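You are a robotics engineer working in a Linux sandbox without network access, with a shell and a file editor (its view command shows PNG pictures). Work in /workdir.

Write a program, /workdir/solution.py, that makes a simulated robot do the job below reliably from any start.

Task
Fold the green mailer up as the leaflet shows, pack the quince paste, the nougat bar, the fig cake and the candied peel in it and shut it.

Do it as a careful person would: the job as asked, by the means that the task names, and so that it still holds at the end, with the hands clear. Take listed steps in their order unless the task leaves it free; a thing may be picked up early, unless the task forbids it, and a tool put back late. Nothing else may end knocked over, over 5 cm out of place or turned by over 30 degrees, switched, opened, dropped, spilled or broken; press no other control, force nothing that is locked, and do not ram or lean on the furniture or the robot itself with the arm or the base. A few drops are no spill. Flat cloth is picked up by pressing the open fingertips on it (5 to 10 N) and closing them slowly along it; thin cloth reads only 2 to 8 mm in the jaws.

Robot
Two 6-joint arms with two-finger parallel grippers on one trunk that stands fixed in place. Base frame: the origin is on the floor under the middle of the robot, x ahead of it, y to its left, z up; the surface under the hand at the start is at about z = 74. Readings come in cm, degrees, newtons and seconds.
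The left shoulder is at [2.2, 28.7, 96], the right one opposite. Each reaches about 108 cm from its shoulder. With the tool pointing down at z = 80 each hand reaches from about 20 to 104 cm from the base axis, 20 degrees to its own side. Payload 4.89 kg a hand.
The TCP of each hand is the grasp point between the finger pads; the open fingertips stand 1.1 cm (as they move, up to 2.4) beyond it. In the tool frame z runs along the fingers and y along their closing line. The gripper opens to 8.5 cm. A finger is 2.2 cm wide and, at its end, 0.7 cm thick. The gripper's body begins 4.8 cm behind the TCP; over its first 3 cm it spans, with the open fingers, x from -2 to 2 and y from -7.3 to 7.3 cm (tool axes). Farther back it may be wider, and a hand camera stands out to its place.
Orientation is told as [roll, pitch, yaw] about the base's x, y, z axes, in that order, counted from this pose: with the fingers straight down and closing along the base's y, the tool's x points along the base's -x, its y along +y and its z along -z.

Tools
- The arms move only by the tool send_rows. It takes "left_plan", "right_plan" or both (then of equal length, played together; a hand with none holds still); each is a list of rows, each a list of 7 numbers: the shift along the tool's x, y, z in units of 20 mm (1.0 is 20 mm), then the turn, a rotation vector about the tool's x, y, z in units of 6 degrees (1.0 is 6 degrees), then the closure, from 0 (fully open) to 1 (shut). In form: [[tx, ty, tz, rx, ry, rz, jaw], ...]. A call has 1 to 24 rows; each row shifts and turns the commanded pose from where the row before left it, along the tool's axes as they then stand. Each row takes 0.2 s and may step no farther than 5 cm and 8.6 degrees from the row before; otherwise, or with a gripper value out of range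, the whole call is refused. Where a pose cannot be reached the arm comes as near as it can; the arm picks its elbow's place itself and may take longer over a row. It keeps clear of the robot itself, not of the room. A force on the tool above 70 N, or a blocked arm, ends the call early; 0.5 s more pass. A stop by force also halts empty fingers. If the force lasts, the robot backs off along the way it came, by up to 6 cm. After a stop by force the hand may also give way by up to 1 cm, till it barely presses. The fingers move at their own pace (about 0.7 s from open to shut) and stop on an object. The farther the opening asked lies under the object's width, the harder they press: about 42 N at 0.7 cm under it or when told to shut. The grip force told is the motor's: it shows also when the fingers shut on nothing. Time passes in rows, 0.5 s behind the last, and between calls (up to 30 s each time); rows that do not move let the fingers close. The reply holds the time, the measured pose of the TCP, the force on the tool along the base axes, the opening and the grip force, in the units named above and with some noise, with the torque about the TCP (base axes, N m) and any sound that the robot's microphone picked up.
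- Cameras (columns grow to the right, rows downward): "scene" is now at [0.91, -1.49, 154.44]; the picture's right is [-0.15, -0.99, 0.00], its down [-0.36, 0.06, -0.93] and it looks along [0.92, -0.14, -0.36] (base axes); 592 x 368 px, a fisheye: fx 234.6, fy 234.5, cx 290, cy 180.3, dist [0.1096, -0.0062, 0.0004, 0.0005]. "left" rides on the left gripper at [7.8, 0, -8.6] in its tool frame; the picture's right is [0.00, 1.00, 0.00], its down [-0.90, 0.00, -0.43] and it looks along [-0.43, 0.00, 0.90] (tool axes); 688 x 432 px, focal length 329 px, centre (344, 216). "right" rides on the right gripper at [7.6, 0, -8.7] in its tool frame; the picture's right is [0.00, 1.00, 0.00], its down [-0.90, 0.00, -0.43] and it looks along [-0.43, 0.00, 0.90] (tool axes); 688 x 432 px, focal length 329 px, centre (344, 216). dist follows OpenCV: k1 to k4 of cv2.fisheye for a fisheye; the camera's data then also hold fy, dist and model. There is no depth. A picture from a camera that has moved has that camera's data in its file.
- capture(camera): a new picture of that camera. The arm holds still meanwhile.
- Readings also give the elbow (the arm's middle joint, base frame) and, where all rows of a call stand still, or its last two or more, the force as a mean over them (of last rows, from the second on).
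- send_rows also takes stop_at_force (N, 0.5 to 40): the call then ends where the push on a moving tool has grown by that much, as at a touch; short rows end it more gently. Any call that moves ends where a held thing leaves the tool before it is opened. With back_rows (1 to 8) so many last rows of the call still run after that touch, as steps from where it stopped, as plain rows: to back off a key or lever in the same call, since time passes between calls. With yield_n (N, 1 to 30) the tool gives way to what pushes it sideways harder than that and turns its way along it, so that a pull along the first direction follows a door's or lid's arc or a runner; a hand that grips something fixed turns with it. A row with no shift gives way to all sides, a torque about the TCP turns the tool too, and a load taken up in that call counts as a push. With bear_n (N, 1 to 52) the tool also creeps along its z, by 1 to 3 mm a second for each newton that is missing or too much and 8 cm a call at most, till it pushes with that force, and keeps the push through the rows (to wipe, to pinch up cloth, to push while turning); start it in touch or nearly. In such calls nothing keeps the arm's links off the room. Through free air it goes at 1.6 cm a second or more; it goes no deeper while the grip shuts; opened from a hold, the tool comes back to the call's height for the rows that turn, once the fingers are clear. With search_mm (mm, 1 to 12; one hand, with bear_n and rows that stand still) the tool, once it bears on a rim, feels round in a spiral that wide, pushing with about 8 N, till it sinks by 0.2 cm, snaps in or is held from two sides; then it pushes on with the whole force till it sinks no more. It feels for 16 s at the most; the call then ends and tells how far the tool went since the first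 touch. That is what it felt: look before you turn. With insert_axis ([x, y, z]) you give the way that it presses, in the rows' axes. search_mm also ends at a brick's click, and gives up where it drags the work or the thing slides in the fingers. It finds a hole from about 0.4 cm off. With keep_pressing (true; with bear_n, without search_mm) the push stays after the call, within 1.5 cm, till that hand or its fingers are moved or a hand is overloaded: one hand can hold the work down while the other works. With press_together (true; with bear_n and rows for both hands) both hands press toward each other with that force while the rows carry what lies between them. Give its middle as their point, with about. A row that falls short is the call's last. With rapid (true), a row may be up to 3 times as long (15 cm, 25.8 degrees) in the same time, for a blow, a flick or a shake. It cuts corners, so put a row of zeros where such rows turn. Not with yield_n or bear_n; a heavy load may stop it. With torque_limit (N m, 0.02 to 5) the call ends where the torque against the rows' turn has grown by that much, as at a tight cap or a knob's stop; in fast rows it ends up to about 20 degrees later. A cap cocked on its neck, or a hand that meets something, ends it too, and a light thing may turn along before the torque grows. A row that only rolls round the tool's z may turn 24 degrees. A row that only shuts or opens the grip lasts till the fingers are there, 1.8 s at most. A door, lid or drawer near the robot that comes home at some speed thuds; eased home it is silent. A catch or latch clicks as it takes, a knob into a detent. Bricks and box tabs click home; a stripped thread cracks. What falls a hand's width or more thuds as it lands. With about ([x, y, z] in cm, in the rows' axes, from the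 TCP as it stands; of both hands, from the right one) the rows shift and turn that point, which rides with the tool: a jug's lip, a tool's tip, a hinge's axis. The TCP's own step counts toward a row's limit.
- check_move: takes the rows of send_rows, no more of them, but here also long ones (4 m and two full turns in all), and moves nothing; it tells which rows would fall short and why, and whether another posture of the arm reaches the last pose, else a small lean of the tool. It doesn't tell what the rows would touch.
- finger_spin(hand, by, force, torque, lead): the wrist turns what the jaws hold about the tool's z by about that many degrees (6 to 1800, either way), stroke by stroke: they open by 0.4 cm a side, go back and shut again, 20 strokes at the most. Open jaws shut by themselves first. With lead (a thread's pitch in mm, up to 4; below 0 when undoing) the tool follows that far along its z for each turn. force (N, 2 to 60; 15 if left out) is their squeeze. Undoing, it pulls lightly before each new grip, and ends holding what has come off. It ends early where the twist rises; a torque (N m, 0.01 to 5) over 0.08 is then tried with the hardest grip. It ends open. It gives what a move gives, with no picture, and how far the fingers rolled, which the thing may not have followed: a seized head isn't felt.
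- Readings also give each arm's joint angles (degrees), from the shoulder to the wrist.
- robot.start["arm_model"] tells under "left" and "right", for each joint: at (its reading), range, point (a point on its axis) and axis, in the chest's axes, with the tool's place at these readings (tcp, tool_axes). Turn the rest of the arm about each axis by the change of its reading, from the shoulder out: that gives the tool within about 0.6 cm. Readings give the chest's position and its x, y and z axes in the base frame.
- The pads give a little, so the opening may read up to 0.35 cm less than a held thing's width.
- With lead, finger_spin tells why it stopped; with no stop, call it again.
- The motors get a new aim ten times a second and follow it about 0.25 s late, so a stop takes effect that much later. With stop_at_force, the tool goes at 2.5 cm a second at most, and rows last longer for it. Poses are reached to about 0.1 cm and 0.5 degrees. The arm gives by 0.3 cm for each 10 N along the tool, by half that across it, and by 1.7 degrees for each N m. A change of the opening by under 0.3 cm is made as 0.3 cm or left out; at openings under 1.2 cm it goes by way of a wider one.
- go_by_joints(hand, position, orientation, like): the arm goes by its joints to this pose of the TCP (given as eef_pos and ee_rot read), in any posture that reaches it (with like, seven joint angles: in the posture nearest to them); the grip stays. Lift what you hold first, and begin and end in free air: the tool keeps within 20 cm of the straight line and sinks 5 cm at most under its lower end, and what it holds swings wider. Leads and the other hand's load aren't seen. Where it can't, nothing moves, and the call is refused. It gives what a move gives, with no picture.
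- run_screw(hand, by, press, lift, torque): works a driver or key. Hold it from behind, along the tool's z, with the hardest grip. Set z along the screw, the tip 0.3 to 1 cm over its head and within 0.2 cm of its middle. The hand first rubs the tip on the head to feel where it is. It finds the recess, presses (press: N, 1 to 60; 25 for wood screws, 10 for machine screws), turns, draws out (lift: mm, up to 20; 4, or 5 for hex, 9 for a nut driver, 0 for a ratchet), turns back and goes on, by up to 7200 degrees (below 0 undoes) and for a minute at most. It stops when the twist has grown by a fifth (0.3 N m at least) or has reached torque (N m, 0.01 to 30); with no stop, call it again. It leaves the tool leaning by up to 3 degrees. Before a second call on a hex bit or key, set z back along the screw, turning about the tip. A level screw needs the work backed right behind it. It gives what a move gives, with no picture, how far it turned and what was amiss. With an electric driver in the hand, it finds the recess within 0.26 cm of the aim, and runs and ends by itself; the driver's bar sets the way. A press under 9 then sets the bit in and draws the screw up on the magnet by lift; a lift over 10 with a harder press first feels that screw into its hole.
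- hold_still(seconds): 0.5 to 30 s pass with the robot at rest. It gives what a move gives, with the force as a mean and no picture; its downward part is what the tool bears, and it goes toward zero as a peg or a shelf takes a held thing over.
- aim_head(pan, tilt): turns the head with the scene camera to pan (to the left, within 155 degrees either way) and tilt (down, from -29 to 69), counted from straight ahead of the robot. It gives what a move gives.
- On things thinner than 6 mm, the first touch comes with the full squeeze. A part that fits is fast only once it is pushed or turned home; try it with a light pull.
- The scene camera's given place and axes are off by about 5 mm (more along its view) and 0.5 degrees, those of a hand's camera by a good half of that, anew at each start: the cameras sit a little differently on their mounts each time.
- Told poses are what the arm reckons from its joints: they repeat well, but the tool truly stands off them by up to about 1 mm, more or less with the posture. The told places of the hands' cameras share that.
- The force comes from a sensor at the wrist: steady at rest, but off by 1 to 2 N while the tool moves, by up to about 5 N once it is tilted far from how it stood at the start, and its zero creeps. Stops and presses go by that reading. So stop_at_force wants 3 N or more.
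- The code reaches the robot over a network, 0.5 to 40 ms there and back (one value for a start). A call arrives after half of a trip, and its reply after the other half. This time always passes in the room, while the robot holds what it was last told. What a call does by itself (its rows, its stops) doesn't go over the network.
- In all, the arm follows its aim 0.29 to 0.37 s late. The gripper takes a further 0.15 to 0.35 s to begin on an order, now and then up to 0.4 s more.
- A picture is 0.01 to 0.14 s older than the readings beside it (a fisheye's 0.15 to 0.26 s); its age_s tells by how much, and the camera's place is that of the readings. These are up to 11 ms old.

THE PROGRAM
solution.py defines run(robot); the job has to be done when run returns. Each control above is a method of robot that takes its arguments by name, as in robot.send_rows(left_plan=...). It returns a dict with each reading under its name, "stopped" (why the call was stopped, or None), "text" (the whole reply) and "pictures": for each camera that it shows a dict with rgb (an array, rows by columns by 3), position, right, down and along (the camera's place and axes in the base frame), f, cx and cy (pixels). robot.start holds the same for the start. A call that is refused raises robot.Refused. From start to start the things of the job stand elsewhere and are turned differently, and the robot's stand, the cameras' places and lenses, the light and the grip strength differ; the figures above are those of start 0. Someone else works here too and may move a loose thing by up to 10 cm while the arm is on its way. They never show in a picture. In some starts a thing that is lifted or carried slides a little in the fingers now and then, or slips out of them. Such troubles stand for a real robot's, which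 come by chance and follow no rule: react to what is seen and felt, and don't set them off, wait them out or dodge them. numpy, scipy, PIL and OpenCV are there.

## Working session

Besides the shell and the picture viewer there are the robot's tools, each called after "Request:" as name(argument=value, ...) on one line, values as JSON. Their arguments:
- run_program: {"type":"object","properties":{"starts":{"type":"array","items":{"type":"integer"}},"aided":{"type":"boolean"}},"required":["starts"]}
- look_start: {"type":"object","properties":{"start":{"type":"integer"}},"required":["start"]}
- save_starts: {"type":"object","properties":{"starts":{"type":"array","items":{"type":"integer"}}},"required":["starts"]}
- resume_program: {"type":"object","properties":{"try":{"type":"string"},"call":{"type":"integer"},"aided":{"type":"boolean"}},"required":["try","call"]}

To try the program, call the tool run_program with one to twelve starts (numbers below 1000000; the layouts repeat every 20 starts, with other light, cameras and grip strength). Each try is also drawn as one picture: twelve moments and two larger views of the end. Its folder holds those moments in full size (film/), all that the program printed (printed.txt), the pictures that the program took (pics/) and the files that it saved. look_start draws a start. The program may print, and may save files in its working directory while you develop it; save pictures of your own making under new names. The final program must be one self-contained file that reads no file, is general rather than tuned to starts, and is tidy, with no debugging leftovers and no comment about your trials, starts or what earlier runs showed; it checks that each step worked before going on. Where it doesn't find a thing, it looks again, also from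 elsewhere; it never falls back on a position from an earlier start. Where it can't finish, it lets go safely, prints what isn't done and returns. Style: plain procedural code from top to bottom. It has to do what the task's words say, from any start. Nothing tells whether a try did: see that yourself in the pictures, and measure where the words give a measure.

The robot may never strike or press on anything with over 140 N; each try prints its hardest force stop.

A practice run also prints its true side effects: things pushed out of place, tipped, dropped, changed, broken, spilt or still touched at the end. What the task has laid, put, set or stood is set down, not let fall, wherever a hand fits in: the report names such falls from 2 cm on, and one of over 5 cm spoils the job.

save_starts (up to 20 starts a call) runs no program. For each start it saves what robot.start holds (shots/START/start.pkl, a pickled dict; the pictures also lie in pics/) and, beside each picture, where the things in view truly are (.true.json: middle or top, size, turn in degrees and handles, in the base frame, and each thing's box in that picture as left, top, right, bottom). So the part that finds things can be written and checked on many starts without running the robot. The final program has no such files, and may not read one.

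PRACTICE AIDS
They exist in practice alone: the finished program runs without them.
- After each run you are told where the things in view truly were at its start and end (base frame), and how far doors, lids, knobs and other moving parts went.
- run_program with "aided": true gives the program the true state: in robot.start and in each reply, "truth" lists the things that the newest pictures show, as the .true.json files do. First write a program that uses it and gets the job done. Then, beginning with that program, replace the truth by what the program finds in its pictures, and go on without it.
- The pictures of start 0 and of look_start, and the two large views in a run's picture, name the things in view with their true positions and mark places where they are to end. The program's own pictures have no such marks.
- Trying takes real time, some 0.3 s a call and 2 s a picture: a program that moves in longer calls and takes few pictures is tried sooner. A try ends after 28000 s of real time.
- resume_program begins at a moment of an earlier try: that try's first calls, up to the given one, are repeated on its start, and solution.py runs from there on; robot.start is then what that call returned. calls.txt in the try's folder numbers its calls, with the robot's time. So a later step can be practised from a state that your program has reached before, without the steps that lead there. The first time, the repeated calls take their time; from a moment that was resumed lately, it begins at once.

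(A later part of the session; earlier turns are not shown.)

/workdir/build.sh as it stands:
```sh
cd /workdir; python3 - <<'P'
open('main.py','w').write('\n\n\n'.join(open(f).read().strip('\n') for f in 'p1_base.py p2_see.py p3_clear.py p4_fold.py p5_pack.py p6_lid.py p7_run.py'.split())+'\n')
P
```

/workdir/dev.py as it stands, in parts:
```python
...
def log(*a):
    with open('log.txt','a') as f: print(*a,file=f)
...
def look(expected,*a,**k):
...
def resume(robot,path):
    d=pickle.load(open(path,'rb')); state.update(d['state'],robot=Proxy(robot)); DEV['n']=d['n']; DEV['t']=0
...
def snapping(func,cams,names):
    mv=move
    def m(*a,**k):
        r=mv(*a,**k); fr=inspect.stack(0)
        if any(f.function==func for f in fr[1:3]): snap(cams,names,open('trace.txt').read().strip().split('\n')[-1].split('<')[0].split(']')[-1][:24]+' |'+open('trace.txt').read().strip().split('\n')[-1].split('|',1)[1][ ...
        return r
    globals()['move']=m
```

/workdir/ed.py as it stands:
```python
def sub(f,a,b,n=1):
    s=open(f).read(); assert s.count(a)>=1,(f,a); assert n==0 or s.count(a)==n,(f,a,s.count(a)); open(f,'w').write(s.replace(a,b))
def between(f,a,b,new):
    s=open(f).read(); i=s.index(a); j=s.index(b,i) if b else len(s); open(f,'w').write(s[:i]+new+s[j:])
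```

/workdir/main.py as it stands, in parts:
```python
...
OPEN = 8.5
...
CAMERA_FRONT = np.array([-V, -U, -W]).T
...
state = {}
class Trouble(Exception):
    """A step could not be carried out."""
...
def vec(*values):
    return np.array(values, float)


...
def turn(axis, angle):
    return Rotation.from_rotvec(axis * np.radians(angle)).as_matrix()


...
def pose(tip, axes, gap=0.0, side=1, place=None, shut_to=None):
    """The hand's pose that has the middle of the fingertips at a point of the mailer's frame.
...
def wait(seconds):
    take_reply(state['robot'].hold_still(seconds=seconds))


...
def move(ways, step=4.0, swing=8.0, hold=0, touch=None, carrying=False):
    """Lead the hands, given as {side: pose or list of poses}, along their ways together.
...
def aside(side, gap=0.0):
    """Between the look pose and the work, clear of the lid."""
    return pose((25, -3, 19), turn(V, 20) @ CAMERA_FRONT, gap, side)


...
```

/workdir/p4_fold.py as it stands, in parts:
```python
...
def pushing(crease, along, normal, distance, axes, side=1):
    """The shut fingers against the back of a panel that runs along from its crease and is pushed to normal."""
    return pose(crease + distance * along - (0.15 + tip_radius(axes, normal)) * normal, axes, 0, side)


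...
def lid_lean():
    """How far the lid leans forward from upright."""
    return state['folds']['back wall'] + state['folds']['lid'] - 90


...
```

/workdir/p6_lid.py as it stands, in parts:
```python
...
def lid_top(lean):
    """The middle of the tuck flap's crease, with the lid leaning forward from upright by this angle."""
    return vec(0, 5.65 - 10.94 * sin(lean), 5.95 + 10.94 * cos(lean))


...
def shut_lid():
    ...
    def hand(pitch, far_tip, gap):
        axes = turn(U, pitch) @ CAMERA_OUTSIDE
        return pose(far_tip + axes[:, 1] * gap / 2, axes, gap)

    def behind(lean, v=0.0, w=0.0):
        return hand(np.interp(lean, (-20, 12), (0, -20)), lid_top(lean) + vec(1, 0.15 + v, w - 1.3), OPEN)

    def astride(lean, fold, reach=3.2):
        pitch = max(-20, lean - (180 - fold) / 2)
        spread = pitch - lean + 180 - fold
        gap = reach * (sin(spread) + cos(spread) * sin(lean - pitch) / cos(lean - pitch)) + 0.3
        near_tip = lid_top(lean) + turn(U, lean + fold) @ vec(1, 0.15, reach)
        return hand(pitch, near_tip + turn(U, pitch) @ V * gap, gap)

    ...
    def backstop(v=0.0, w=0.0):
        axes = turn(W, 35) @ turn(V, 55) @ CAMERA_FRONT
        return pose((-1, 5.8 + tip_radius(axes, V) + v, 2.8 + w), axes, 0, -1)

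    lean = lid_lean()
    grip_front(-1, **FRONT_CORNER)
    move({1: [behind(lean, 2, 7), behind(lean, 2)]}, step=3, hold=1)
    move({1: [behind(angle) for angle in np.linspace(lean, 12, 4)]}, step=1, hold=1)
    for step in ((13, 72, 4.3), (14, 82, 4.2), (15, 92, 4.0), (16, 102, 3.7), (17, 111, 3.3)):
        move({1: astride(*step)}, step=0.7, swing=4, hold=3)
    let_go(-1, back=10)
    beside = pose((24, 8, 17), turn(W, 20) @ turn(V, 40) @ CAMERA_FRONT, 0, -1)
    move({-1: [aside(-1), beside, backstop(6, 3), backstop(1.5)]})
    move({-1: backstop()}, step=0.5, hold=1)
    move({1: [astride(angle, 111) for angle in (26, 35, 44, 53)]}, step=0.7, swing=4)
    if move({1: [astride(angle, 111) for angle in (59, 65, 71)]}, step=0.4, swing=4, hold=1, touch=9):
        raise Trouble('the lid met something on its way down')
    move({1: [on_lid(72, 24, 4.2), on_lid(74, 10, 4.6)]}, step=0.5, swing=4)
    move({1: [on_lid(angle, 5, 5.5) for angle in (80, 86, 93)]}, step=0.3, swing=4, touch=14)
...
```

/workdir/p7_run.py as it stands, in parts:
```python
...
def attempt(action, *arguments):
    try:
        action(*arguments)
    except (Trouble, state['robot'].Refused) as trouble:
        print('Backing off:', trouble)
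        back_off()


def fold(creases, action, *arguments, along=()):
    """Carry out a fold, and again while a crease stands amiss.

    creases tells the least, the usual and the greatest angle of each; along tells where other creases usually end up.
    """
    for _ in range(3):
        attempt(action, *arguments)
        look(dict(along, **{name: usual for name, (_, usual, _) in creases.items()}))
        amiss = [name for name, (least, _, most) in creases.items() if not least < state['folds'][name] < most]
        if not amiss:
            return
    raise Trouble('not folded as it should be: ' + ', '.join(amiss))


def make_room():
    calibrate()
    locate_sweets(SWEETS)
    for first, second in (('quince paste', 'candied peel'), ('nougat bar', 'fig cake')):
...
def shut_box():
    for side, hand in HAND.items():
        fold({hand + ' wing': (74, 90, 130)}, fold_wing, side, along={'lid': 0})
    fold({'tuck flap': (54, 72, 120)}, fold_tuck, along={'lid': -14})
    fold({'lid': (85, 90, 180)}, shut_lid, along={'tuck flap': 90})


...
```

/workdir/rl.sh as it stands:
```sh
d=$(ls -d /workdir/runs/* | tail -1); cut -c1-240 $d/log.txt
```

```bash
cd /workdir; python3 - <<'E'
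from ed import *
sub('p6_lid.py','''    def behind(lean, v=0.0, w=0.0):
        return hand(np.interp(lean, (-20, 12), (0, -20)), lid_top(lean) + vec(1, 0.15 + v, w - 1.3), OPEN)
''','''    def behind(lean, v=0.0, w=0.0, gap=OPEN):
        return hand(np.interp(lean, (-20, 12), (0, -28)), lid_top(lean) + vec(1, 0.3 + v, w - 1.3), gap)
''')
sub('p6_lid.py','''    for step in ((13, 72, 4.3), (14, 82, 4.2), (15, 92, 4.0), (16, 102, 3.7), (17, 111, 3.3)):
        move({1: astride(*step)}, step=0.7, swing=4, hold=3)
''','''    for gap in (7.5, 6.5, 5.6):
        move({1: behind(12, gap=gap)}, hold=3)
    for step in ((13, 72, 4.3), (14, 82, 4.2), (15, 92, 4.0), (16, 102, 3.7), (17, 111, 3.3)):
        move({1: astride(*step)}, step=0.7, swing=4, hold=3)
        if state['reply']['right_finger_force'] > 12:
            raise Trouble('the tuck flap is caught on its edge')
''')
open('p6_lid.py','a').write('''

def press_lid():
    """Press home a lid whose tuck flap is in but not down."""
    move({1: [aside(1), pose((1, -3, 14), CAMERA_FRONT), pose((1, -3, 10), CAMERA_FRONT)]})
    move({1: pose((1, -3, 5.3), CAMERA_FRONT)}, step=0.3, touch=14)
    wait(4)
    move({1: pose((1, -3, 14), CAMERA_FRONT)}, step=3)


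def open_lid():
    """Swing a half-shut lid open with a finger under its tuck flap, while the other hand holds the box down."""
    axes, start = turn(V, 55) @ CAMERA_FRONT, lid_lean()

    def at(lean, u=5.0, clear=0.0):
        flap = turn(U, lean + state['folds']['tuck flap'])
        crease = lid_top(lean) + u * U - (clear + 3.4 * max(0, flap[2, 1])) * flap[:, 1]
        return pushing(crease, flap[:, 2], flap[:, 1], 3.3, axes)

    hold = [pose(tip, turn(V, 40) @ CAMERA_FRONT, 0, -1) for tip in ((14, -4, 12), (9.3, -4, 7.4), (9, -4, 6.2))]
    move({-1: [aside(-1)] + hold[:2], 1: [aside(1), at(start, 16, 0.5), at(start, 12, 0.5)]}, hold=1)
    move({-1: hold[2], 1: at(start, clear=0.5)}, step=0.6)
    move({1: [at(lean) for lean in np.linspace(start, -45, 9)]}, step=1.5, hold=2)
    wait(4)
    move({1: [at(lean) for lean in (-30, -15, 0, 15)] + [at(15, 16, 1), aside(1)]}, step=2)
    move({-1: [hold[0], aside(-1)]}, step=3)
''')
sub('p7_run.py','''    fold({'tuck flap': (54, 72, 120)}, fold_tuck, along={'lid': -14})
    fold({'lid': (85, 90, 180)}, shut_lid, along={'tuck flap': 90})
''','''    for _ in range(3):
        if lid_lean() > 15:
            fold({'lid': (-45, 0, 15)}, open_lid, along={'tuck flap': 40})
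        fold({'tuck flap': (54, 72, 120)}, fold_tuck, along={'lid': -14})
        attempt(shut_lid)
        look({'lid': 90, 'tuck flap': 90})
        if 68 < state['folds']['lid'] <= 85:
            fold({'lid': (85, 90, 180)}, press_lid)
        if state['folds']['lid'] > 85:
            return
    raise Trouble('the lid does not stay shut')
''')
E
sh build.sh; cat > solution.py <<'E'
exec(compile(open('/workdir/dev.py').read(),'dev.py','exec'))
def run(robot):
    resume(robot,'/workdir/runs/071_start236/s0396_shut_lid.pkl')
    snapping('open_lid',['right','scene','left'],['lid','tuck'])
    try:
        fold({'lid': (-45, 0, 15)}, open_lid, along={'tuck flap': 40})
        fold({'tuck flap': (54, 72, 120)}, fold_tuck, along={'lid': -14})
        snapping('shut_lid',['scene','left'],['lid','tuck'])
        attempt(shut_lid)
        look({'lid': 90, 'tuck flap': 90})
    except Trouble as e: log(e)
E
```

```text
(no output)
```

Request:
resume_program(try="071_start236", call=396, aided=true)

```text
start 236: the program ran to its end; ended at 961 s after 115 calls; force stops 0; side effects: none; picture: runs/072_start236/film.png
truly, at the start (base frame, cm): green mailer middle [79.8, -8.4, 74.1], turned 167.0 degrees; quince paste middle [71.3, 32.0, 74.9], turned 125.0 degrees; green mailer inside top [79.7, -8.8, 74.3], turned 167.0 degrees; nougat bar middle [73.3, 23.3, 74.8], turned 149.0 degrees; fig cake middle [62.3, -36.9, 74.9], turned -118.0 degrees; candied peel middle [76.1, -50.3, 74.8], turned 119.0 degrees; green mailer right front ear middle [70.1, 2.5, 74.1], turned to -0.0 degrees (shut 90.0, open 0.0); green mailer right inner wall middle [61.1, -4.0, 74.1], turned to 0.0 degrees (shut 90.0, open 0.0); green mailer right wall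 top middle [64.2, -4.7, 74.1], turned to 0.0 degrees (shut 90.0, open 0.0); green mailer right lid wing middle [65.3, -22.5, 74.1], turned to 0.0 degrees (shut 90.0, open 0.0); green mailer right outer wall middle [67.4, -5.5, 74.1], turned to -0.0 degrees (shut 90.0, open 0.0); green mailer tuck flap middle [74.0, -32.7, 74.1], turned to -0.0 degrees (shut 90.0, open 0.0); green mailer right back ear middle [66.2, -13.9, 74.1], turned to 0.0 degrees (shut 90.0, open 0.0); green mailer lid middle [75.9, -24.9, 74.1], turned to -0.0 degrees (shut 90.0, open 0.0); green mailer front wall middle [81.7, -0.1, 74.1], turned to 0.0 degrees (shut 90.0, open 0.0); green mailer back wall middle [77.8, -16.8, 74.1], turned to -0.0 degrees (shut 90.0, open 0.0)
truly, at the end (base frame, cm): green mailer right wall top middle [64.1, -8.4, 80.0], turned to 89.7 degrees (shut 90.0, open 0.0); green mailer left wall top middle [64.0, 10.6, 80.0], turned to 88.2 degrees (shut 90.0, open 0.0); green mailer right lid wing middle [64.1, -7.5, 77.6], turned to 92.0 degrees (shut 90.0, open 0.0); green mailer left lid wing middle [64.0, 9.7, 77.6], turned to 92.3 degrees (shut 90.0, open 0.0); green mailer right outer wall middle [64.1, -8.7, 77.1], turned to 89.5 degrees (shut 90.0, open 0.0); green mailer left outer wall middle [64.0, 11.0, 77.1], turned to 89.5 degrees (shut 90.0, open 0.0); green mailer right inner wall middle [64.1, -8.0, 77.1], turned to 89.5 degrees (shut 90.0, open 0.0); green mailer left inner wall middle [64.0, 10.3, 77.1], turned to 91.1 degrees (shut 90.0, open 0.0); green mailer lid middle [64.1, 1.1, 79.8], turned to 90.7 degrees (shut 90.0, open 0.0); green mailer tuck flap middle [58.7, 1.1, 77.0], turned to 88.9 degrees (shut 90.0, open 0.0); green mailer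 front wall middle [58.4, 1.1, 77.0], turned to 89.2 degrees (shut 90.0, open 0.0); green mailer back wall middle [69.7, 1.2, 77.1], turned to 91.2 degrees (shut 90.0, open 0.0)
truly, parts that move: green mailer right front ear turns from 90 (shut) to 0 (open) degrees: -0 at the start, -18.1 to 148.7 on the way, 89.5 at the end; green mailer right inner wall turns from 90 (shut) to 0 (open) degrees: 0 at the start, 0 to 109.5 on the way, 89.5 at the end; green mailer right wall top turns from 90 (shut) to 0 (open) degrees: 0 at the start, -0.1 to 99.4 on the way, 89.7 at the end; green mailer right lid wing turns from 90 (shut) to 0 (open) degrees: 0 at the start, 0 to 156.8 on the way, 92 at the end; green mailer right outer wall turns from 90 (shut) to 0 (open) degrees: -0 at the start, -0 to 90.4 on the way, 89.5 at the end; green mailer tuck flap turns from 90 (shut) to 0 (open) degrees: -0 at the start, -1.9 to 123.3 on the way, 88.9 at the end; green mailer right back ear turns from 90 (shut) to 0 (open) degrees: 0 at the start, -53.6 to 147.1 on the way, 89.5 at the end; green mailer lid turns from 90 (shut) to 0 (open) degrees: -0 at the start, -40.5 to 91.5 on the way, 90.7 at the end
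```

```bash
cd /workdir; sh rl.sh | cut -c1-190
```

```text
#400  open_lid:1034 |l -9.3 - |l -9.3 -4.1 7.4 F 1 0 -1 g0.00/29 |r 12.0 -6.7 7.7 F -2 2 -1 g0.00/32 LLW=92.3 lid=55.4 RLW=92.2 TF=29.2 
#404  open_lid:1035 |l -9.1 - |l -9.1 -4.1 6.3 F -1 0 2 g0.00/30 |r 5.1 -6.7 7.7 F 1 1 -0 g0.00/33 LLW=105.1 RLW=92.2 TF=30.7 
#408  open_lid:1036 |l -9.0 - |l -9.0 -4.1 6.3 F 1 0 2 g0.00/30 |r 5.0 12.8 17.1 F -3 -0 -2 g0.00/33 LLW=92.3 lid=-39.0 RLW=92.1 TF=25.2 
#413  open_lid:1038 |l -9.1 - |l -9.1 -4.1 6.3 F 1 -0 3 g0.00/30 |r 25.0 -3.0 18.9 F -1 0 -1 g0.00/33 LLW=92.3 lid=-5.5 TF=29.0 
#417  open_lid:1039 |l -25.0  |l -25.0 -3.0 18.9 F 1 0 -1 g0.00/30 |r 25.0 -2.9 18.9 F -1 0 -1 g0.00/32 LLW=92.3 RLW=92.1 TF=29.0 
#422 [859] look place 64.4 1.3 -89.1 err -0.14 0.15 -0.1 ag 0.93 clicks 4 FW=92/91 BW=89/89 lid=-2/-6 TF=23/29 RFE=91/90 LFE=90/90 RBE=91/90 LBE=89/90 ROW=92/90 LOW=91/90 RWT=90/90 LWT=90/88
#441 [899] look place 64.2 1.3 -89.1 err -0.11 0.09 -0.1 ag 0.94 clicks 4 lid=-6/-5 TF=70/72
#444  grip_front:740 |l -8.1 -5.8 7.6 F 1 1 -1 g3.96/0 |r 15.9 -0.8 27.0 F -1 0 -1 g8.53/0 LLW=92.3 lid=-4.8 RLW=92.1 TF=71.6 
#447  grip_front:741 |l -5.8 -5.7 3.6 F 1 -1 -0 g3.96/0 |r 15.9 -0.8 27.0 F -2 0 -1 g8.53/0 LLW=92.3 lid=-4.8 TF=71.6 
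#451  shut_lid:993 |l -5.8 -5 |l -5.8 -5.7 3.6 F -1 0 -2 g0.28/36 |r 1.0 4.7 16.6 F -2 -0 -0 g8.53/0 LLW=92.3 lid=-4.4 RLW=92.0 TF=71.6 
#454  shut_lid:994 |l -5.8 -5 |l -5.8 -5.7 3.6 F -0 -2 1 g0.28/37 |r 1.0 -0.1 17.4 F -1 -1 -1 g8.53/0 LLW=93.5 lid=11.2 RLW=92.0 TF=71.6 
#457  shut_lid:996 |l -5.8 -5 |l -5.8 -5.7 3.6 F 0 -2 1 g0.28/36 |r 1.0 0.4 17.1 F -2 0 -1 g7.52/0 LLW=93.5 lid=11.0 RLW=92.0 TF=71.6 
#460  shut_lid:996 |l -5.8 -5 |l -5.8 -5.7 3.6 F 1 -0 -1 g0.28/36 |r 1.1 0.9 16.8 F -1 -0 -2 g6.57/0 LLW=93.3 lid=10.5 RLW=92.0 TF=71.6 
#463  shut_lid:996 |l -5.8 -5 |l -5.8 -5.7 3.6 F 1 0 -1 g0.28/36 |r 1.1 1.2 16.6 F -2 -0 -1 g5.64/0 LLW=93.6 lid=10.8 RLW=92.0 TF=71.6 
#466  shut_lid:998 |l -5.8 -5 |l -5.8 -5.7 3.6 F 1 1 -1 g0.28/36 |r 1.1 1.3 16.2 F -2 -1 -1 g5.17/0 LLW=93.5 lid=10.7 RLW=92.0 TF=75.3 
#469  shut_lid:998 |l -5.8 -5 |l -5.8 -5.7 3.6 F 0 0 -1 g0.28/35 |r 1.0 1.4 15.3 F -0 -0 -0 g5.47/0 LLW=94.0 lid=11.4 RLW=92.0 TF=84.2 
#472  shut_lid:998 |l -5.8 -5 |l -5.8 -5.7 3.6 F 1 -0 2 g0.28/36 |r 1.1 1.5 14.6 F -1 -1 1 g5.19/0 LLW=94.5 lid=12.3 RLW=92.0 TF=94.3 
#475  shut_lid:998 |l -5.8 -5 |l -5.8 -5.7 3.6 F 2 -0 4 g0.28/36 |r 1.0 1.6 14.0 F -0 -2 0 g4.80/0 LLW=94.9 lid=13.3 RLW=92.0 TF=102.7 
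#478  shut_lid:998 |l -5.8 -5 |l -5.8 -5.7 3.6 F 2 0 3 g0.28/36 |r 1.1 1.7 13.9 F -1 -1 -1 g4.07/3 LLW=95.3 lid=14.1 RLW=92.0 TF=110.7 
#482  let_go:750 |l -10.8 -5.7 12.3 F 1 0 -1 g3.40/0 |r 1.1 1.7 13.9 F -0 -1 -1 g4.07/2 LLW=92.4 lid=14.1 RLW=92.0 TF=110.5 
#486  shut_lid:1003 |l 1.0 8. |l 1.0 8.5 2.8 F 2 1 -2 g0.00/33 |r 1.1 1.7 13.9 F 1 -0 1 g4.07/2 LLW=92.4 lid=14.4 RLW=92.0 TF=110.4 
#489  shut_lid:1004 |l 1.0 7. |l 1.0 7.0 2.8 F 1 1 -2 g0.00/33 |r 1.1 1.7 13.9 F 0 -1 2 g4.07/2 LLW=92.4 lid=14.4 RLW=92.0 TF=110.5 
  !! #490 shut_lid:1005 stopped in row 4 (right hand): the held thing left the tool; the commanded pose is now the measured one
#493  shut_lid:1005 |l 1.0 7. |l 1.0 7.0 2.8 F 1 0 -2 g0.00/33 |r 1.0 -2.3 10.2 F -1 -0 2 g3.96/3 LLW=92.4 lid=49.6 RLW=92.0 TF=111.0 
#496  shut_lid:1006 |l 1.0 7. |l 1.0 7.0 2.8 F 1 0 -2 g0.00/32 |r 1.0 -3.2 7.6 F -0 1 3 g3.96/3 LLW=92.4 lid=67.6 RLW=92.0 TF=109.5 
#499  shut_lid:1008 |l 1.0 7. |l 1.0 7.0 2.8 F 1 0 -2 g0.00/33 |r 0.9 -4.0 7.9 F -1 2 2 g4.68/1 LLW=92.3 lid=70.6 RLW=92.0 TF=102.8 
#502  shut_lid:1009 |l 1.0 7. |l 1.0 7.0 2.8 F 1 0 -2 g0.00/32 |r 1.0 -4.8 5.5 F -1 1 2 g5.52/1 LLW=92.3 lid=90.7 RLW=92.0 TF=88.9 
#506  shut_lid:1011 |l -23.9  |l -23.9 8.0 17.1 F 1 1 -2 g0.00/33 |r 1.0 -4.8 13.5 F 0 0 -2 g5.47/0 LLW=92.3 lid=90.7 RLW=92.0 TF=88.9 
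#511 [960] look place 64.0 1.2 -89.2 err -0.07 0.14 0.8 ag 0.93 clicks 4 BW=92/91 lid=89/91 TF=90/89
```

```bash
cd /workdir && cat build.sh && sh build.sh && wc -l main.py && awk 'length>120' p*.py | head; ls runs 2>/dev/null | tail -5; ls
```

```text
cd /workdir; python3 - <<'P'
open('main.py','w').write('\n\n\n'.join(open(f).read().strip('\n') for f in 'p1_base.py p2_see.py p3_clear.py p4_fold.py p5_pack.py p6_lid.py p7_run.py'.split())+'\n')
P
1160 main.py
071_start249
071_start250
071_start252
071_start255
072_start236
build.sh
c1.py
cam.py
d1.py
d2.py
d3.txt
dev.py
dry.py
e1.py
e2.py
ed.py
hv0.pkl
hv1.pkl
hv2.pkl
last.sh
lib0.py
m2.py
main.py
main_v1.py
main_v2.py
mont.py
ops.py
ops_old.py
ov.py
p1_base.py
p2_see.py
p3_clear.py
p4_fold.py
p5_pack.py
p6_lid.py
p7_run.py
pics
rl.sh
rs.sh
rt.sh
runs
shots
solution.py
start0
summ.py
t.py
t2.py
t3.py
t4.py
t5.py
t6.py
tr.sh
v1.py
v2.py
v3.py
v4.py
v5.py
v6.py
```

```bash
cd /workdir && cat p1_base.py p2_see.py
```

```text
"""Fold the green mailer, pack the four sweets in it and shut it.

Lengths are in cm and angles in degrees. The mailer's own frame has u to the right along the front wall,
v from the front wall to the lid and w up, with its origin on the table under the middle of the floor panel.
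Work on one side is written for the right side (side = 1) and mirrored for the left (side = -1).
"""
import re
from itertools import product

import cv2
import numpy as np
from scipy import ndimage
from scipy.spatial.transform import Rotation

U, V, W = np.eye(3)
TABLE = 74.0
OPEN = 8.5
HAND = {1: 'right', -1: 'left'}
SHOULDERS = np.array([(2.2, -28.7), (2.2, 28.7)])

# Tool axes with the fingers straight down, named after the side on which the hand camera stands.
CAMERA_FRONT = np.array([-V, -U, -W]).T
CAMERA_OUTSIDE = np.array([U, -V, -W]).T

# Length, width and height of each carton, and its range of hue and least saturation where the table looks like WOOD.
SWEETS = {
    'quince paste': ((6.2, 4.0, 1.8), (23, 35), 0.65),
    'candied peel': ((6.4, 3.8, 1.7), (41, 55), 0.65),
    'fig cake': ((5.6, 4.2, 1.8), (295, 350), 0.3),
    'nougat bar': ((7.0, 3.4, 1.7), (195, 230), 0.3),
}
WOOD = np.array([200, 165, 110])

state = {}


class Trouble(Exception):
    """A step could not be carried out."""


# ---------------------------------------------------------------- geometry

def vec(*values):
    return np.array(values, float)


def sin(angle):
    return np.sin(np.radians(angle))


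def cos(angle):
    return np.cos(np.radians(angle))


def turn(axis, angle):
    return Rotation.from_rotvec(axis * np.radians(angle)).as_matrix()


def wrap(angle, period=360):
    return (angle + period / 2) % period - period / 2


def to_base(point, place=None):
    """A point of the mailer's frame in the base frame; place is the mailer's x, y and yaw."""
    x, y, yaw = state['place'] if place is None else place
    return vec(x, y, TABLE) + np.asarray(point, float) @ turn(W, yaw).T


def tip_length(gap):
    """How far the fingertips stand beyond the TCP at this opening."""
    return np.sqrt(5.75 ** 2 - (gap / 2 - 0.57) ** 2) - 3.32


def tip_radius(axes, direction):
    """Half the size of the shut fingertips along a direction."""
    return 1.1 * abs(direction @ axes[:, 0]) + 0.7 * abs(direction @ axes[:, 1])


def pose(tip, axes, gap=0.0, side=1, place=None, shut_to=None):
    """The hand's pose that has the middle of the fingertips at a point of the mailer's frame.

    With shut_to, the fingertips get there once the jaws have closed to that opening.
    """
    place = state['place'] if place is None else place
    mirror = np.diag([side, 1, 1])
    axes = turn(W, place[2]) @ mirror @ axes @ np.diag([1, side, 1])
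    length = tip_length(gap if shut_to is None else shut_to)
    return to_base(mirror @ np.asarray(tip, float), place) - length * axes[:, 2], axes, gap


def base_pose(tip, axes, gap=0.0, side=1):
    """As pose, in a frame that faces the robot: u is the distance to the side and v the base's x."""
    return pose(tip, axes, gap, side, place=(0, 0, -90))


def shifted(target, by=(0, 0, 0), back=0.0, gap=None):
    """A pose moved along the base's axes and drawn back along its own fingers."""
    position, axes, old_gap = target
    return position + np.asarray(by, float) - back * axes[:, 2], axes, old_gap if gap is None else gap


# ---------------------------------------------------------------- moving the arms

def measured(side):
    reply, hand = state['reply'], HAND[side]
    axes = Rotation.from_euler('xyz', reply[hand + '_ee_rot'], degrees=True).as_matrix() @ np.diag([-1, 1, -1])
    return vec(*reply[hand + '_eef_pos']), axes


def finger_gap(side):
    return state['reply'][HAND[side] + '_finger_gap']


def holding(side):
    return state['reply'][HAND[side] + '_finger_force'] > 2.5 and finger_gap(side) > 0.15


def take_reply(reply):
    state['reply'] = reply
    state['clicks'] += sum(line.count('click') for line in reply['text'].splitlines() if line.startswith('heard'))


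def wait(seconds):
    take_reply(state['robot'].hold_still(seconds=seconds))


def between(start, goal, step, swing):
    """Even steps of both hands from one pair of poses to the next."""
    spin = {s: Rotation.from_matrix(start[s][1].T @ goal[s][1]).as_rotvec() for s in HAND}
    need = max(max(np.linalg.norm(goal[s][0] - start[s][0]) / step, np.degrees(np.linalg.norm(spin[s])) / swing)
               for s in HAND)
    count = max(1, int(np.ceil(need - 1e-6)))
    return [{s: (start[s][0] + (goal[s][0] - start[s][0]) * k / count,
                 start[s][1] @ Rotation.from_rotvec(spin[s] * k / count).as_matrix(), goal[s][2]) for s in HAND}
            for k in range(1, count + 1)]


def row(start, goal):
    shift = start[1].T @ (goal[0] - start[0]) / 2
    spin = np.degrees(Rotation.from_matrix(start[1].T @ goal[1]).as_rotvec()) / 6
    return [float(x) for x in (*shift, *spin, np.clip(1 - goal[2] / OPEN, 0, 1))]


def take_out_drift(sides):
    """Rows are relative and their errors add up: a hand that rests unloaded is where it was last told to be."""
    for side in sides:
        position, (aim, axes, gap) = measured(side)[0], state['aim'][side]
        force = np.linalg.norm(state['reply'][HAND[side] + '_contact_force'])
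        if force < 3 and not holding(side) and np.linalg.norm(position - aim) < 0.4:
            state['aim'] = {**state['aim'], side: (position, axes, gap)}


def move(ways, step=4.0, swing=8.0, hold=0, touch=None, carrying=False):
    """Lead the hands, given as {side: pose or list of poses}, along their ways together.

    With touch, the move ends where it meets that force and True is returned.
    """
    ways = {s: way if isinstance(way, list) else [way] for s, way in ways.items()}
    todo = [state['aim']]
    for k in range(max(map(len, ways.values()))):
        goal = {s: ways[s][min(k, len(ways[s]) - 1)] if s in ways else state['aim'][s] for s in HAND}
        todo += between(todo[-1], goal, step, swing)
    todo = todo[1:] + todo[-1:] * hold
    options = {'stop_at_force': touch} if touch else {}
    while todo:
        part = [state['aim']] + todo[:24]
        plans = {HAND[s] + '_plan': [row(a[s], b[s]) for a, b in zip(part, part[1:])] for s in HAND}
        take_reply(state['robot'].send_rows(**plans, **options))
        stopped, text = state['reply']['stopped'], state['reply']['text']
        if not stopped and not re.search('out of reach|short', text):
            state['aim'], todo = part[-1], todo[24:]
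            if not todo:
                take_out_drift([s for s in HAND if np.allclose(part[-2][s][0], part[-1][s][0])
                                and part[0][s][2] == part[-1][s][2]])
            continue
        found = re.search(r'row (\d+)', text)
        done = min(int(found.group(1)) if found else 1, len(part) - 1) - 1
        state['aim'] = {s: (*measured(s), todo[done][s][2]) for s in HAND}
        if stopped and 'held thing' in stopped and not carrying:
            # Card that slides between or off the fingers is no loss: go on.
            todo = between(state['aim'], todo[done], step, swing) + todo[done + 1:]
        elif stopped and touch and 'held thing' not in stopped:
            return True
        else:
            raise Trouble(stopped or 'a pose is out of reach')
    return False


def set_jaws(side, gap):
    move({side: shifted(state['aim'][side], gap=gap)}, hold=4)


def look_pose(side, slant=0):
    """High beside the mailer with the hand camera on it, swung by slant toward the lid."""
    swing = turn(W, slant)
    return pose(swing @ vec(16, -1, 27), swing @ turn(V, 17) @ CAMERA_OUTSIDE, OPEN, side)


def aside(side, gap=0.0):
    """Between the look pose and the work, clear of the lid."""
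    return pose((25, -3, 19), turn(V, 20) @ CAMERA_FRONT, gap, side)


# ---------------------------------------------------------------- seeing

# The right half of the blank. Each panel has its parent, the crease it turns about (a point and the axis)
# and its outline. The floor's own angle is its tilt when the half-folded blank rocks back onto its lid.
HALF_BLANK = {
    'floor': (None, (0, 5.65), -U, [(9.83, -5.65), (9.83, 5.65)]),
    'front wall': ('floor', (0, -5.65), -U, [(9.5, -11.32), (9.5, -5.65)]),
    'back wall': ('floor', (0, 5.65), U, [(9.5, 5.65), (9.5, 11.45)]),
    'lid': ('back wall', (0, 11.45), U, [(8.7, 11.45), (8.7, 22.39)]),
    'tuck flap': ('lid', (0, 22.39), U, [(8.17, 22.39), (8.17, 25.7), (7.45, 26.9), (6.3, 27.4)]),
    '# front ear': ('front wall', (9.5, 0), -V,
                    [(9.5, -5.85), (14.57, -5.85), (14.57, -9.6), (12.1, -10.95), (9.5, -11.1)]),
    '# back ear': ('back wall', (9.5, 0), -V, [(9.5, 5.85), (14.57, 5.85), (14.57, 9.6), (12.1, 10.95), (9.5, 11.1)]),
    '# outer wall': ('floor', (9.83, 0), -V, [(9.83, -5.7), (15.64, -5.7), (15.64, 5.7), (9.83, 5.7)]),
    '# wall top': ('# outer wall', (15.64, 0), -V, [(15.64, -5.3), (16.31, -5.3), (16.31, 5.3), (15.64, 5.3)]),
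    '# inner wall': ('# wall top', (16.31, 0), -V, [(16.31, -5.25), (21.72, -5.0), (21.72, 5.0), (16.31, 5.25)]),
    '# wing': ('lid', (8.7, 0), -V,
               [(8.7, 11.75), (10, 12.2), (11.3, 13.25), (12.5, 14.75), (13.45, 16.5), (13.45, 20.05), (8.7, 21.7)]),
}


def whole_blank():
    panels = {}
    for name, (parent, point, axis, outline) in HALF_BLANK.items():
        point, outline = vec(*point, 0.15), np.array([(*corner, 0.15) for corner in outline])
        if '#' not in name:
            panels[name] = parent, point, axis, np.vstack([outline, outline[::-1] * (-1, 1, 1)])
            continue
        for side, hand in HAND.items():
            mirror = vec(side, 1, 1)
            panels[name.replace('#', hand)] = parent.replace('#', hand), point * mirror, axis * side, outline * mirror
    return panels


PANELS = whole_blank()
FLAT = dict.fromkeys(PANELS, 0.0)


def folded_panels(place, folds):
    """The outline and the normal of each panel in the base frame."""
    frames, result = {None: (turn(W, place[2]), to_base((0, 0, 0), place))}, []
    for name, (parent, point, axis, outline) in PANELS.items():
        (axes, origin), bend = frames[parent], turn(axis, folds[name])
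        axes, origin = frames[name] = axes @ bend, origin + axes @ (point - bend @ point)
        result.append((origin + outline @ axes.T, axes[:, 2]))
    return result


def capture(side):
    """A picture of this hand's camera, with masks of its green parts and of what the open fingers leave free."""
    picture = dict(state['robot'].capture(camera=HAND[side])['pictures'][HAND[side]], side=side)
    picture['smooth'] = cv2.GaussianBlur(picture['rgb'].astype(np.float32), (0, 0), 0.8)
    red, green, blue = cv2.split(picture['smooth'])
    picture['green'] = ((green > 1.15 * red + 3) & (green > blue)).astype(np.float32)
    picture['free'] = np.ones_like(red)
    finger = np.array([(1.3, 0.8), (0, 0.8), (0, 0.57), (0.4, 0.57), (0.3, 0.28), (0.31, 0.08), (0.52, 0.08),
                       (0.8, 0.33), (1.3, 0.52)])
    for sign in (1, -1):
        corners = finger * (sign, 1) * picture['f'] + (picture['cx'], picture['cy'])
        cv2.fillPoly(picture['free'], [corners.astype(np.int32)], 0)
    # What lies within the green, such as print, cut edges and cartons, tells nothing about the mailer's outline.
    joined = cv2.morphologyEx(picture['green'], cv2.MORPH_CLOSE, cv2.getStructuringElement(cv2.MORPH_ELLIPSE, (11, 11)))
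    picture['telling'] = picture['free'] * (ndimage.binary_fill_holes(joined) == picture['green'])
    return picture


def camera_frame(picture, mount=None):
    """The camera's place and axes, corrected by how it sits on its mount (a shift and a turn in its own axes)."""
    mount = state['mount'][picture['side']] if mount is None else mount
    axes = np.array([picture['right'], picture['down'], picture['along']]).T
    return picture['position'] + axes @ mount[:3], axes @ turn(mount[3:], 1)


def project(picture, points, mount=None):
    position, axes = camera_frame(picture, mount)
    local = (points - position) @ axes
    return picture['f'] * local[..., :2] / np.maximum(local[..., 2:], 1) + (picture['cx'], picture['cy'])


def on_plane(picture, pixels, height):
    position, axes = camera_frame(picture)
    local = (np.reshape(pixels, (-1, 2)) - (picture['cx'], picture['cy'])) / picture['f']
    rays = np.column_stack([local, np.ones(len(local))]) @ axes.T
    return position + rays * ((TABLE + height - position[2]) / np.minimum(rays[:, 2:], -0.01))


def from_above(picture, layer, xs, ys, height=0.0):
    """A layer of the picture as it falls on a level grid, with rows along x."""
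    pixels = project(picture, np.stack(np.broadcast_arrays(xs[:, None], ys, TABLE + height), -1)).astype(np.float32)
    return cv2.remap(picture[layer], pixels, None, cv2.INTER_LINEAR)


def misfit(pictures, place, folds, blur, mounts=None):
    """Where the mailer, drawn in this place and with these folds, differs from the green in the pictures."""
    panels, parts = folded_panels(place, folds), []
    for picture in pictures:
        mount = mounts[picture['side']] if mounts else None
        rows, columns = picture['green'].shape
        eye, size = camera_frame(picture, mount)[0], (columns // 4, rows // 4)
        drawn = np.zeros((2 * rows, 2 * columns), np.uint8)
        for outline, normal in panels:
            face = outline + 0.15 * normal * np.sign(normal @ (eye - outline[0]))
            corners = np.round((2 * project(picture, face, mount) + 0.5) * 16).astype(np.int32)
            cv2.fillPoly(drawn, [corners], 255, shift=4)
        drawn = cv2.resize(drawn, (columns, rows), interpolation=cv2.INTER_AREA) / np.float32(255)
        difference = cv2.resize((drawn - picture['green']) * picture['telling'], size, interpolation=cv2.INTER_AREA)
        parts.append(cv2.GaussianBlur(difference, (0, 0), blur).ravel())
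    return np.concatenate(parts)


def settle(errors, values, nudges, stiffness, blurs=(3, 3, 1.5, 1.5, 0.7, 0.7, 0.7)):
    """Gauss-Newton from coarse to fine; stiffness ties each value to its first guess."""
    first, values, tie = np.array(values, float), np.array(values, float), np.diag(stiffness) ** 2
    for blur in blurs:
        error = errors(values, blur)
        slopes = np.array([(errors(values + nudge, blur) - errors(values - nudge, blur)) / (2 * nudge.sum())
                           for nudge in np.diag(nudges)])
        values -= np.linalg.solve(slopes @ slopes.T + tie, slopes @ error + tie @ (values - first))
    return values


def agreement(pictures, place, folds):
    """How well the drawn mailer is covered by green, from 0 to 1."""
    missing = np.maximum(misfit(pictures, place, folds, 0.3), 0).sum()
    whole = misfit([dict(picture, green=0 * picture['green']) for picture in pictures], place, folds, 0.3).sum()
    return 1 - (missing + 100) / (whole + 100)


def find_blank(pictures):
    """The place of the flat blank: its outline is tried at every yaw on a view from above."""
    xs, ys = np.arange(0, 130.0), np.arange(-85, 85.0)
    green = sum(from_above(p, 'green', xs, ys) * from_above(p, 'free', xs, ys) for p in pictures)
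    seen = sum(from_above(p, 'free', xs, ys) for p in pictures)
    votes = ((2 * green - seen) / np.maximum(seen, 1)).astype(np.float32)
    tries = []
    for yaw in range(-180, 180, 5):
        shape = np.zeros((61, 61), np.float32)
        for outline, _ in folded_panels((30, 30, yaw), FLAT):
            cv2.fillPoly(shape, [np.round(outline[:, 1::-1]).astype(np.int32)], 1)
        _, score, _, (column, line) = cv2.minMaxLoc(cv2.matchTemplate(votes, shape, cv2.TM_CCORR))
        tries.append((score, xs[line + 30], ys[column + 30], yaw))
    place = settle(lambda place, blur: misfit(pictures, place, FLAT, blur), max(tries)[1:], (0.1, 0.1, 0.3), [0.01] * 3)
    return place if agreement(pictures, place, FLAT) > 0.9 else None


def outlines(mask):
    return cv2.findContours(mask.astype(np.uint8), cv2.RETR_LIST, cv2.CHAIN_APPROX_SIMPLE)[0]


def find_sweets(pictures, height=1.75):
    """The x, y and yaw of each carton: a white label with the carton's colour round it. The nearest view counts."""
    found = {}
    for picture in pictures:
        red, green, blue = cv2.split(picture['smooth'])
        wood = (red > green) & (green > 1.22 * blue) & (green > 0.72 * red) & (red > 80)
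        if not wood.any():
            continue
        balanced = picture['smooth'] * (WOOD / np.median(picture['smooth'][wood], axis=0)).astype(np.float32)
        hue, saturation, value = cv2.split(cv2.cvtColor(balanced, cv2.COLOR_RGB2HSV))
        pale = (saturation < 0.32) & ((hue < 130) | (saturation < 0.15))
        for contour in [contour for least in (100, 135, 170) for contour in outlines(pale & (value > least))]:
            hull = cv2.convexHull(contour)
            area = cv2.contourArea(hull)
            corners = on_plane(picture, hull, height)[:, :2].astype(np.float32)
            (x, y), size, yaw = cv2.minAreaRect(corners)
            length, width, yaw = max(size), min(size), yaw + 90 * (size[1] > size[0])
            if not (area > 60 and x > state['edge'] and 3.4 < length < 6.5 and 1.5 < width < 3.8
                    and cv2.contourArea(corners) > 0.75 * length * width):
                continue
            rim = [(a * (length / 2 + out), b * (width / 2 + out), height) for out in (0.3, 0.5, 0.7, 0.9)
                   for t in np.linspace(-1, 1, 9) for a, b in ((t, 1), (t, -1), (1, t), (-1, t))]
            pixels = project(picture, to_base(rim, (x, y, yaw))).astype(np.float32)[None]
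            free, rim_hue, rim_saturation = (cv2.remap(layer, pixels, None, cv2.INTER_NEAREST)
                                             for layer in (picture['free'], hue, saturation))
            for name, (_, (low, high), least) in SWEETS.items():
                share = np.mean((low < rim_hue) & (rim_hue < high) & (rim_saturation > least))
                if free.min() > 0 and share > 0.15 and area > found.get(name, [0])[0]:
                    found[name] = area, vec(x, y, yaw)
    return {name: place for name, (_, place) in found.items()}


def find_edge(pictures):
    """The x of the table's near edge, where the wood gives way to the redder floor."""
    xs, ys, lines = np.arange(25, 75, 0.1), np.arange(-36, 37.0), []
    for picture in pictures:
        red, green, _ = cv2.split(from_above(picture, 'smooth', xs, ys))
        usable = (from_above(picture, 'free', xs, ys) > 0.99) & (green < red)
        lines.append(np.ma.array(green / (red + 1), mask=~usable))
    lines = np.ma.hstack(lines)
    seen = lines.count(axis=1) > 15
    xs, profile = xs[seen], np.ma.median(lines[seen], axis=1).filled()
    steps = np.convolve(profile, [1] * 15 + [-1] * 15, 'valid') / 15
    return xs[np.argmax(steps) + 15] if steps.max() > 0.08 else None


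def guesses(name):
    """The angles to try for a crease; the three creases of a side wall are tried together."""
    if 'outer wall' not in name:
        return [{name: angle} for angle in range(-40, 91 if name == 'lid' else 161, 10)]
    names = name, name.replace('outer wall', 'wall top'), name.replace('outer', 'inner')
    sprung = [(outer, *rest) for outer in range(0, 76, 15) for rest in ((0, 0), (45, 10), (45, 40), (45, 75))]
    return [dict(zip(names, angles)) for angles in sprung + [(90, 90, 90)]]


def fit_mailer(pictures, place, folds, changed):
    """The mailer's place and folds that best match the pictures; the changed creases may stand at any angle."""
    def cost(place, folds):
        return np.square(misfit(pictures, place, folds, 1)).sum()

    def errors(values, blur):
        return misfit(pictures, values[:3], dict(zip(folds, values[3:])), blur)

    expected, folds = dict(folds), dict(folds)
    for _ in range(2):
        for name in changed:
            folds.update(min(guesses(name), key=lambda guess: cost(place, {**folds, **guess})
                             + 0.05 * abs(guess[name] - expected[name])))
        place = settle(lambda place, blur: misfit(pictures, place, folds, blur), place, (0.2, 0.2, 0.6), [0.01] * 3,
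                       blurs=(6, 4, 2))
    stiffness = [100 if name == 'floor' and name not in changed or 'top' in name else 0.1 for name in folds]
    values = settle(errors, [*place, *folds.values()], [0.1, 0.1, 0.3] + [2] * len(folds), [0.01] * 3 + stiffness,
                    blurs=(2, 1.5, 1, 0.7, 0.7))
    return values[:3], dict(zip(folds, values[3:]))


def take_pictures(poses):
    move(poses, hold=2)
    return [capture(side) for side in HAND]


def survey(near=46, far=68, out=28):
    """Pictures of the whole table from both hands."""
    return [picture for x in (near, far)
            for picture in take_pictures({side: base_pose((out, x, 33), CAMERA_FRONT, OPEN, side) for side in HAND})]


def over_blank(place):
    """Pictures of the flat blank from its left and right."""
    middle = (*to_base((0, 4.5, 0), place)[:2], -90)
    return take_pictures({side: pose((18, -2, 31), turn(V, 10) @ CAMERA_OUTSIDE, OPEN, side, middle) for side in HAND})


def calibrate():
    """Find the blank, and from views with the wrists turned two ways, how each camera sits on its mount."""
    for where in ((46, 68, 28), (52, 76, 16), (42, 62, 40)):
        place = find_blank(survey(*where))
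        if place is None:
            continue
        middle = (*to_base((0, 4.5, 0), place)[:2], -90)
        front = take_pictures({side: pose((15, -4, 31), CAMERA_FRONT, OPEN, side, middle) for side in HAND})
        sides = over_blank(place)
        first, second = find_blank(front), find_blank(sides)
        if first is None or second is None or np.hypot(*(first - second)[:2]) > 1.5:
            continue
        nudges = [0.1, 0.1, 0.3] + [0.1, 0.1, 0.2, 0.2, 0.2, 0.3] * 2
        values = settle(lambda v, blur: misfit(front + sides, v[:3], FLAT, blur, {1: v[3:9], -1: v[9:]}),
                        [*second] + [0] * 12, nudges, [0.01] * 3 + [1] * 12)
        state.update(place=values[:3], mount={1: values[3:9], -1: values[9:]})
        state['edge'] = find_edge(sides)
        if state['edge']:
            return
    raise Trouble('the flat mailer on its table was not found')


def look(expected):
    """Look at the mailer from both sides and bring its place and folds up to date; some creases were just moved."""
    folds = {**state['folds'], **expected}
    slant = {1: -75 if any('wing' in name for name in expected) else -25, -1: 25}
    for _ in range(3):
        pictures = take_pictures({side: [look_pose(side), look_pose(side, slant[side])] for side in HAND})
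        move({side: look_pose(side) for side in HAND})
        place, fitted = fit_mailer(pictures, state['place'], folds, expected)
        if agreement(pictures, place, fitted) < 0.85:
            around = [state['place'] + (x, y, yaw) for x in range(-12, 13, 3) for y in range(-12, 13, 3)
                      for yaw in range(-40, 41, 10)]
            place = min(around, key=lambda place: np.square(misfit(pictures, place, folds, 2)).sum())
            place, fitted = fit_mailer(pictures, place, folds, expected)
        moved = np.hypot(*(place - state['place'])[:2])
        state['place'] = place
        if moved < 4 and agreement(pictures, place, fitted) > 0.75:
            state['folds'] = fitted
            return pictures
    raise Trouble('the mailer is not to be seen as it should be')
```

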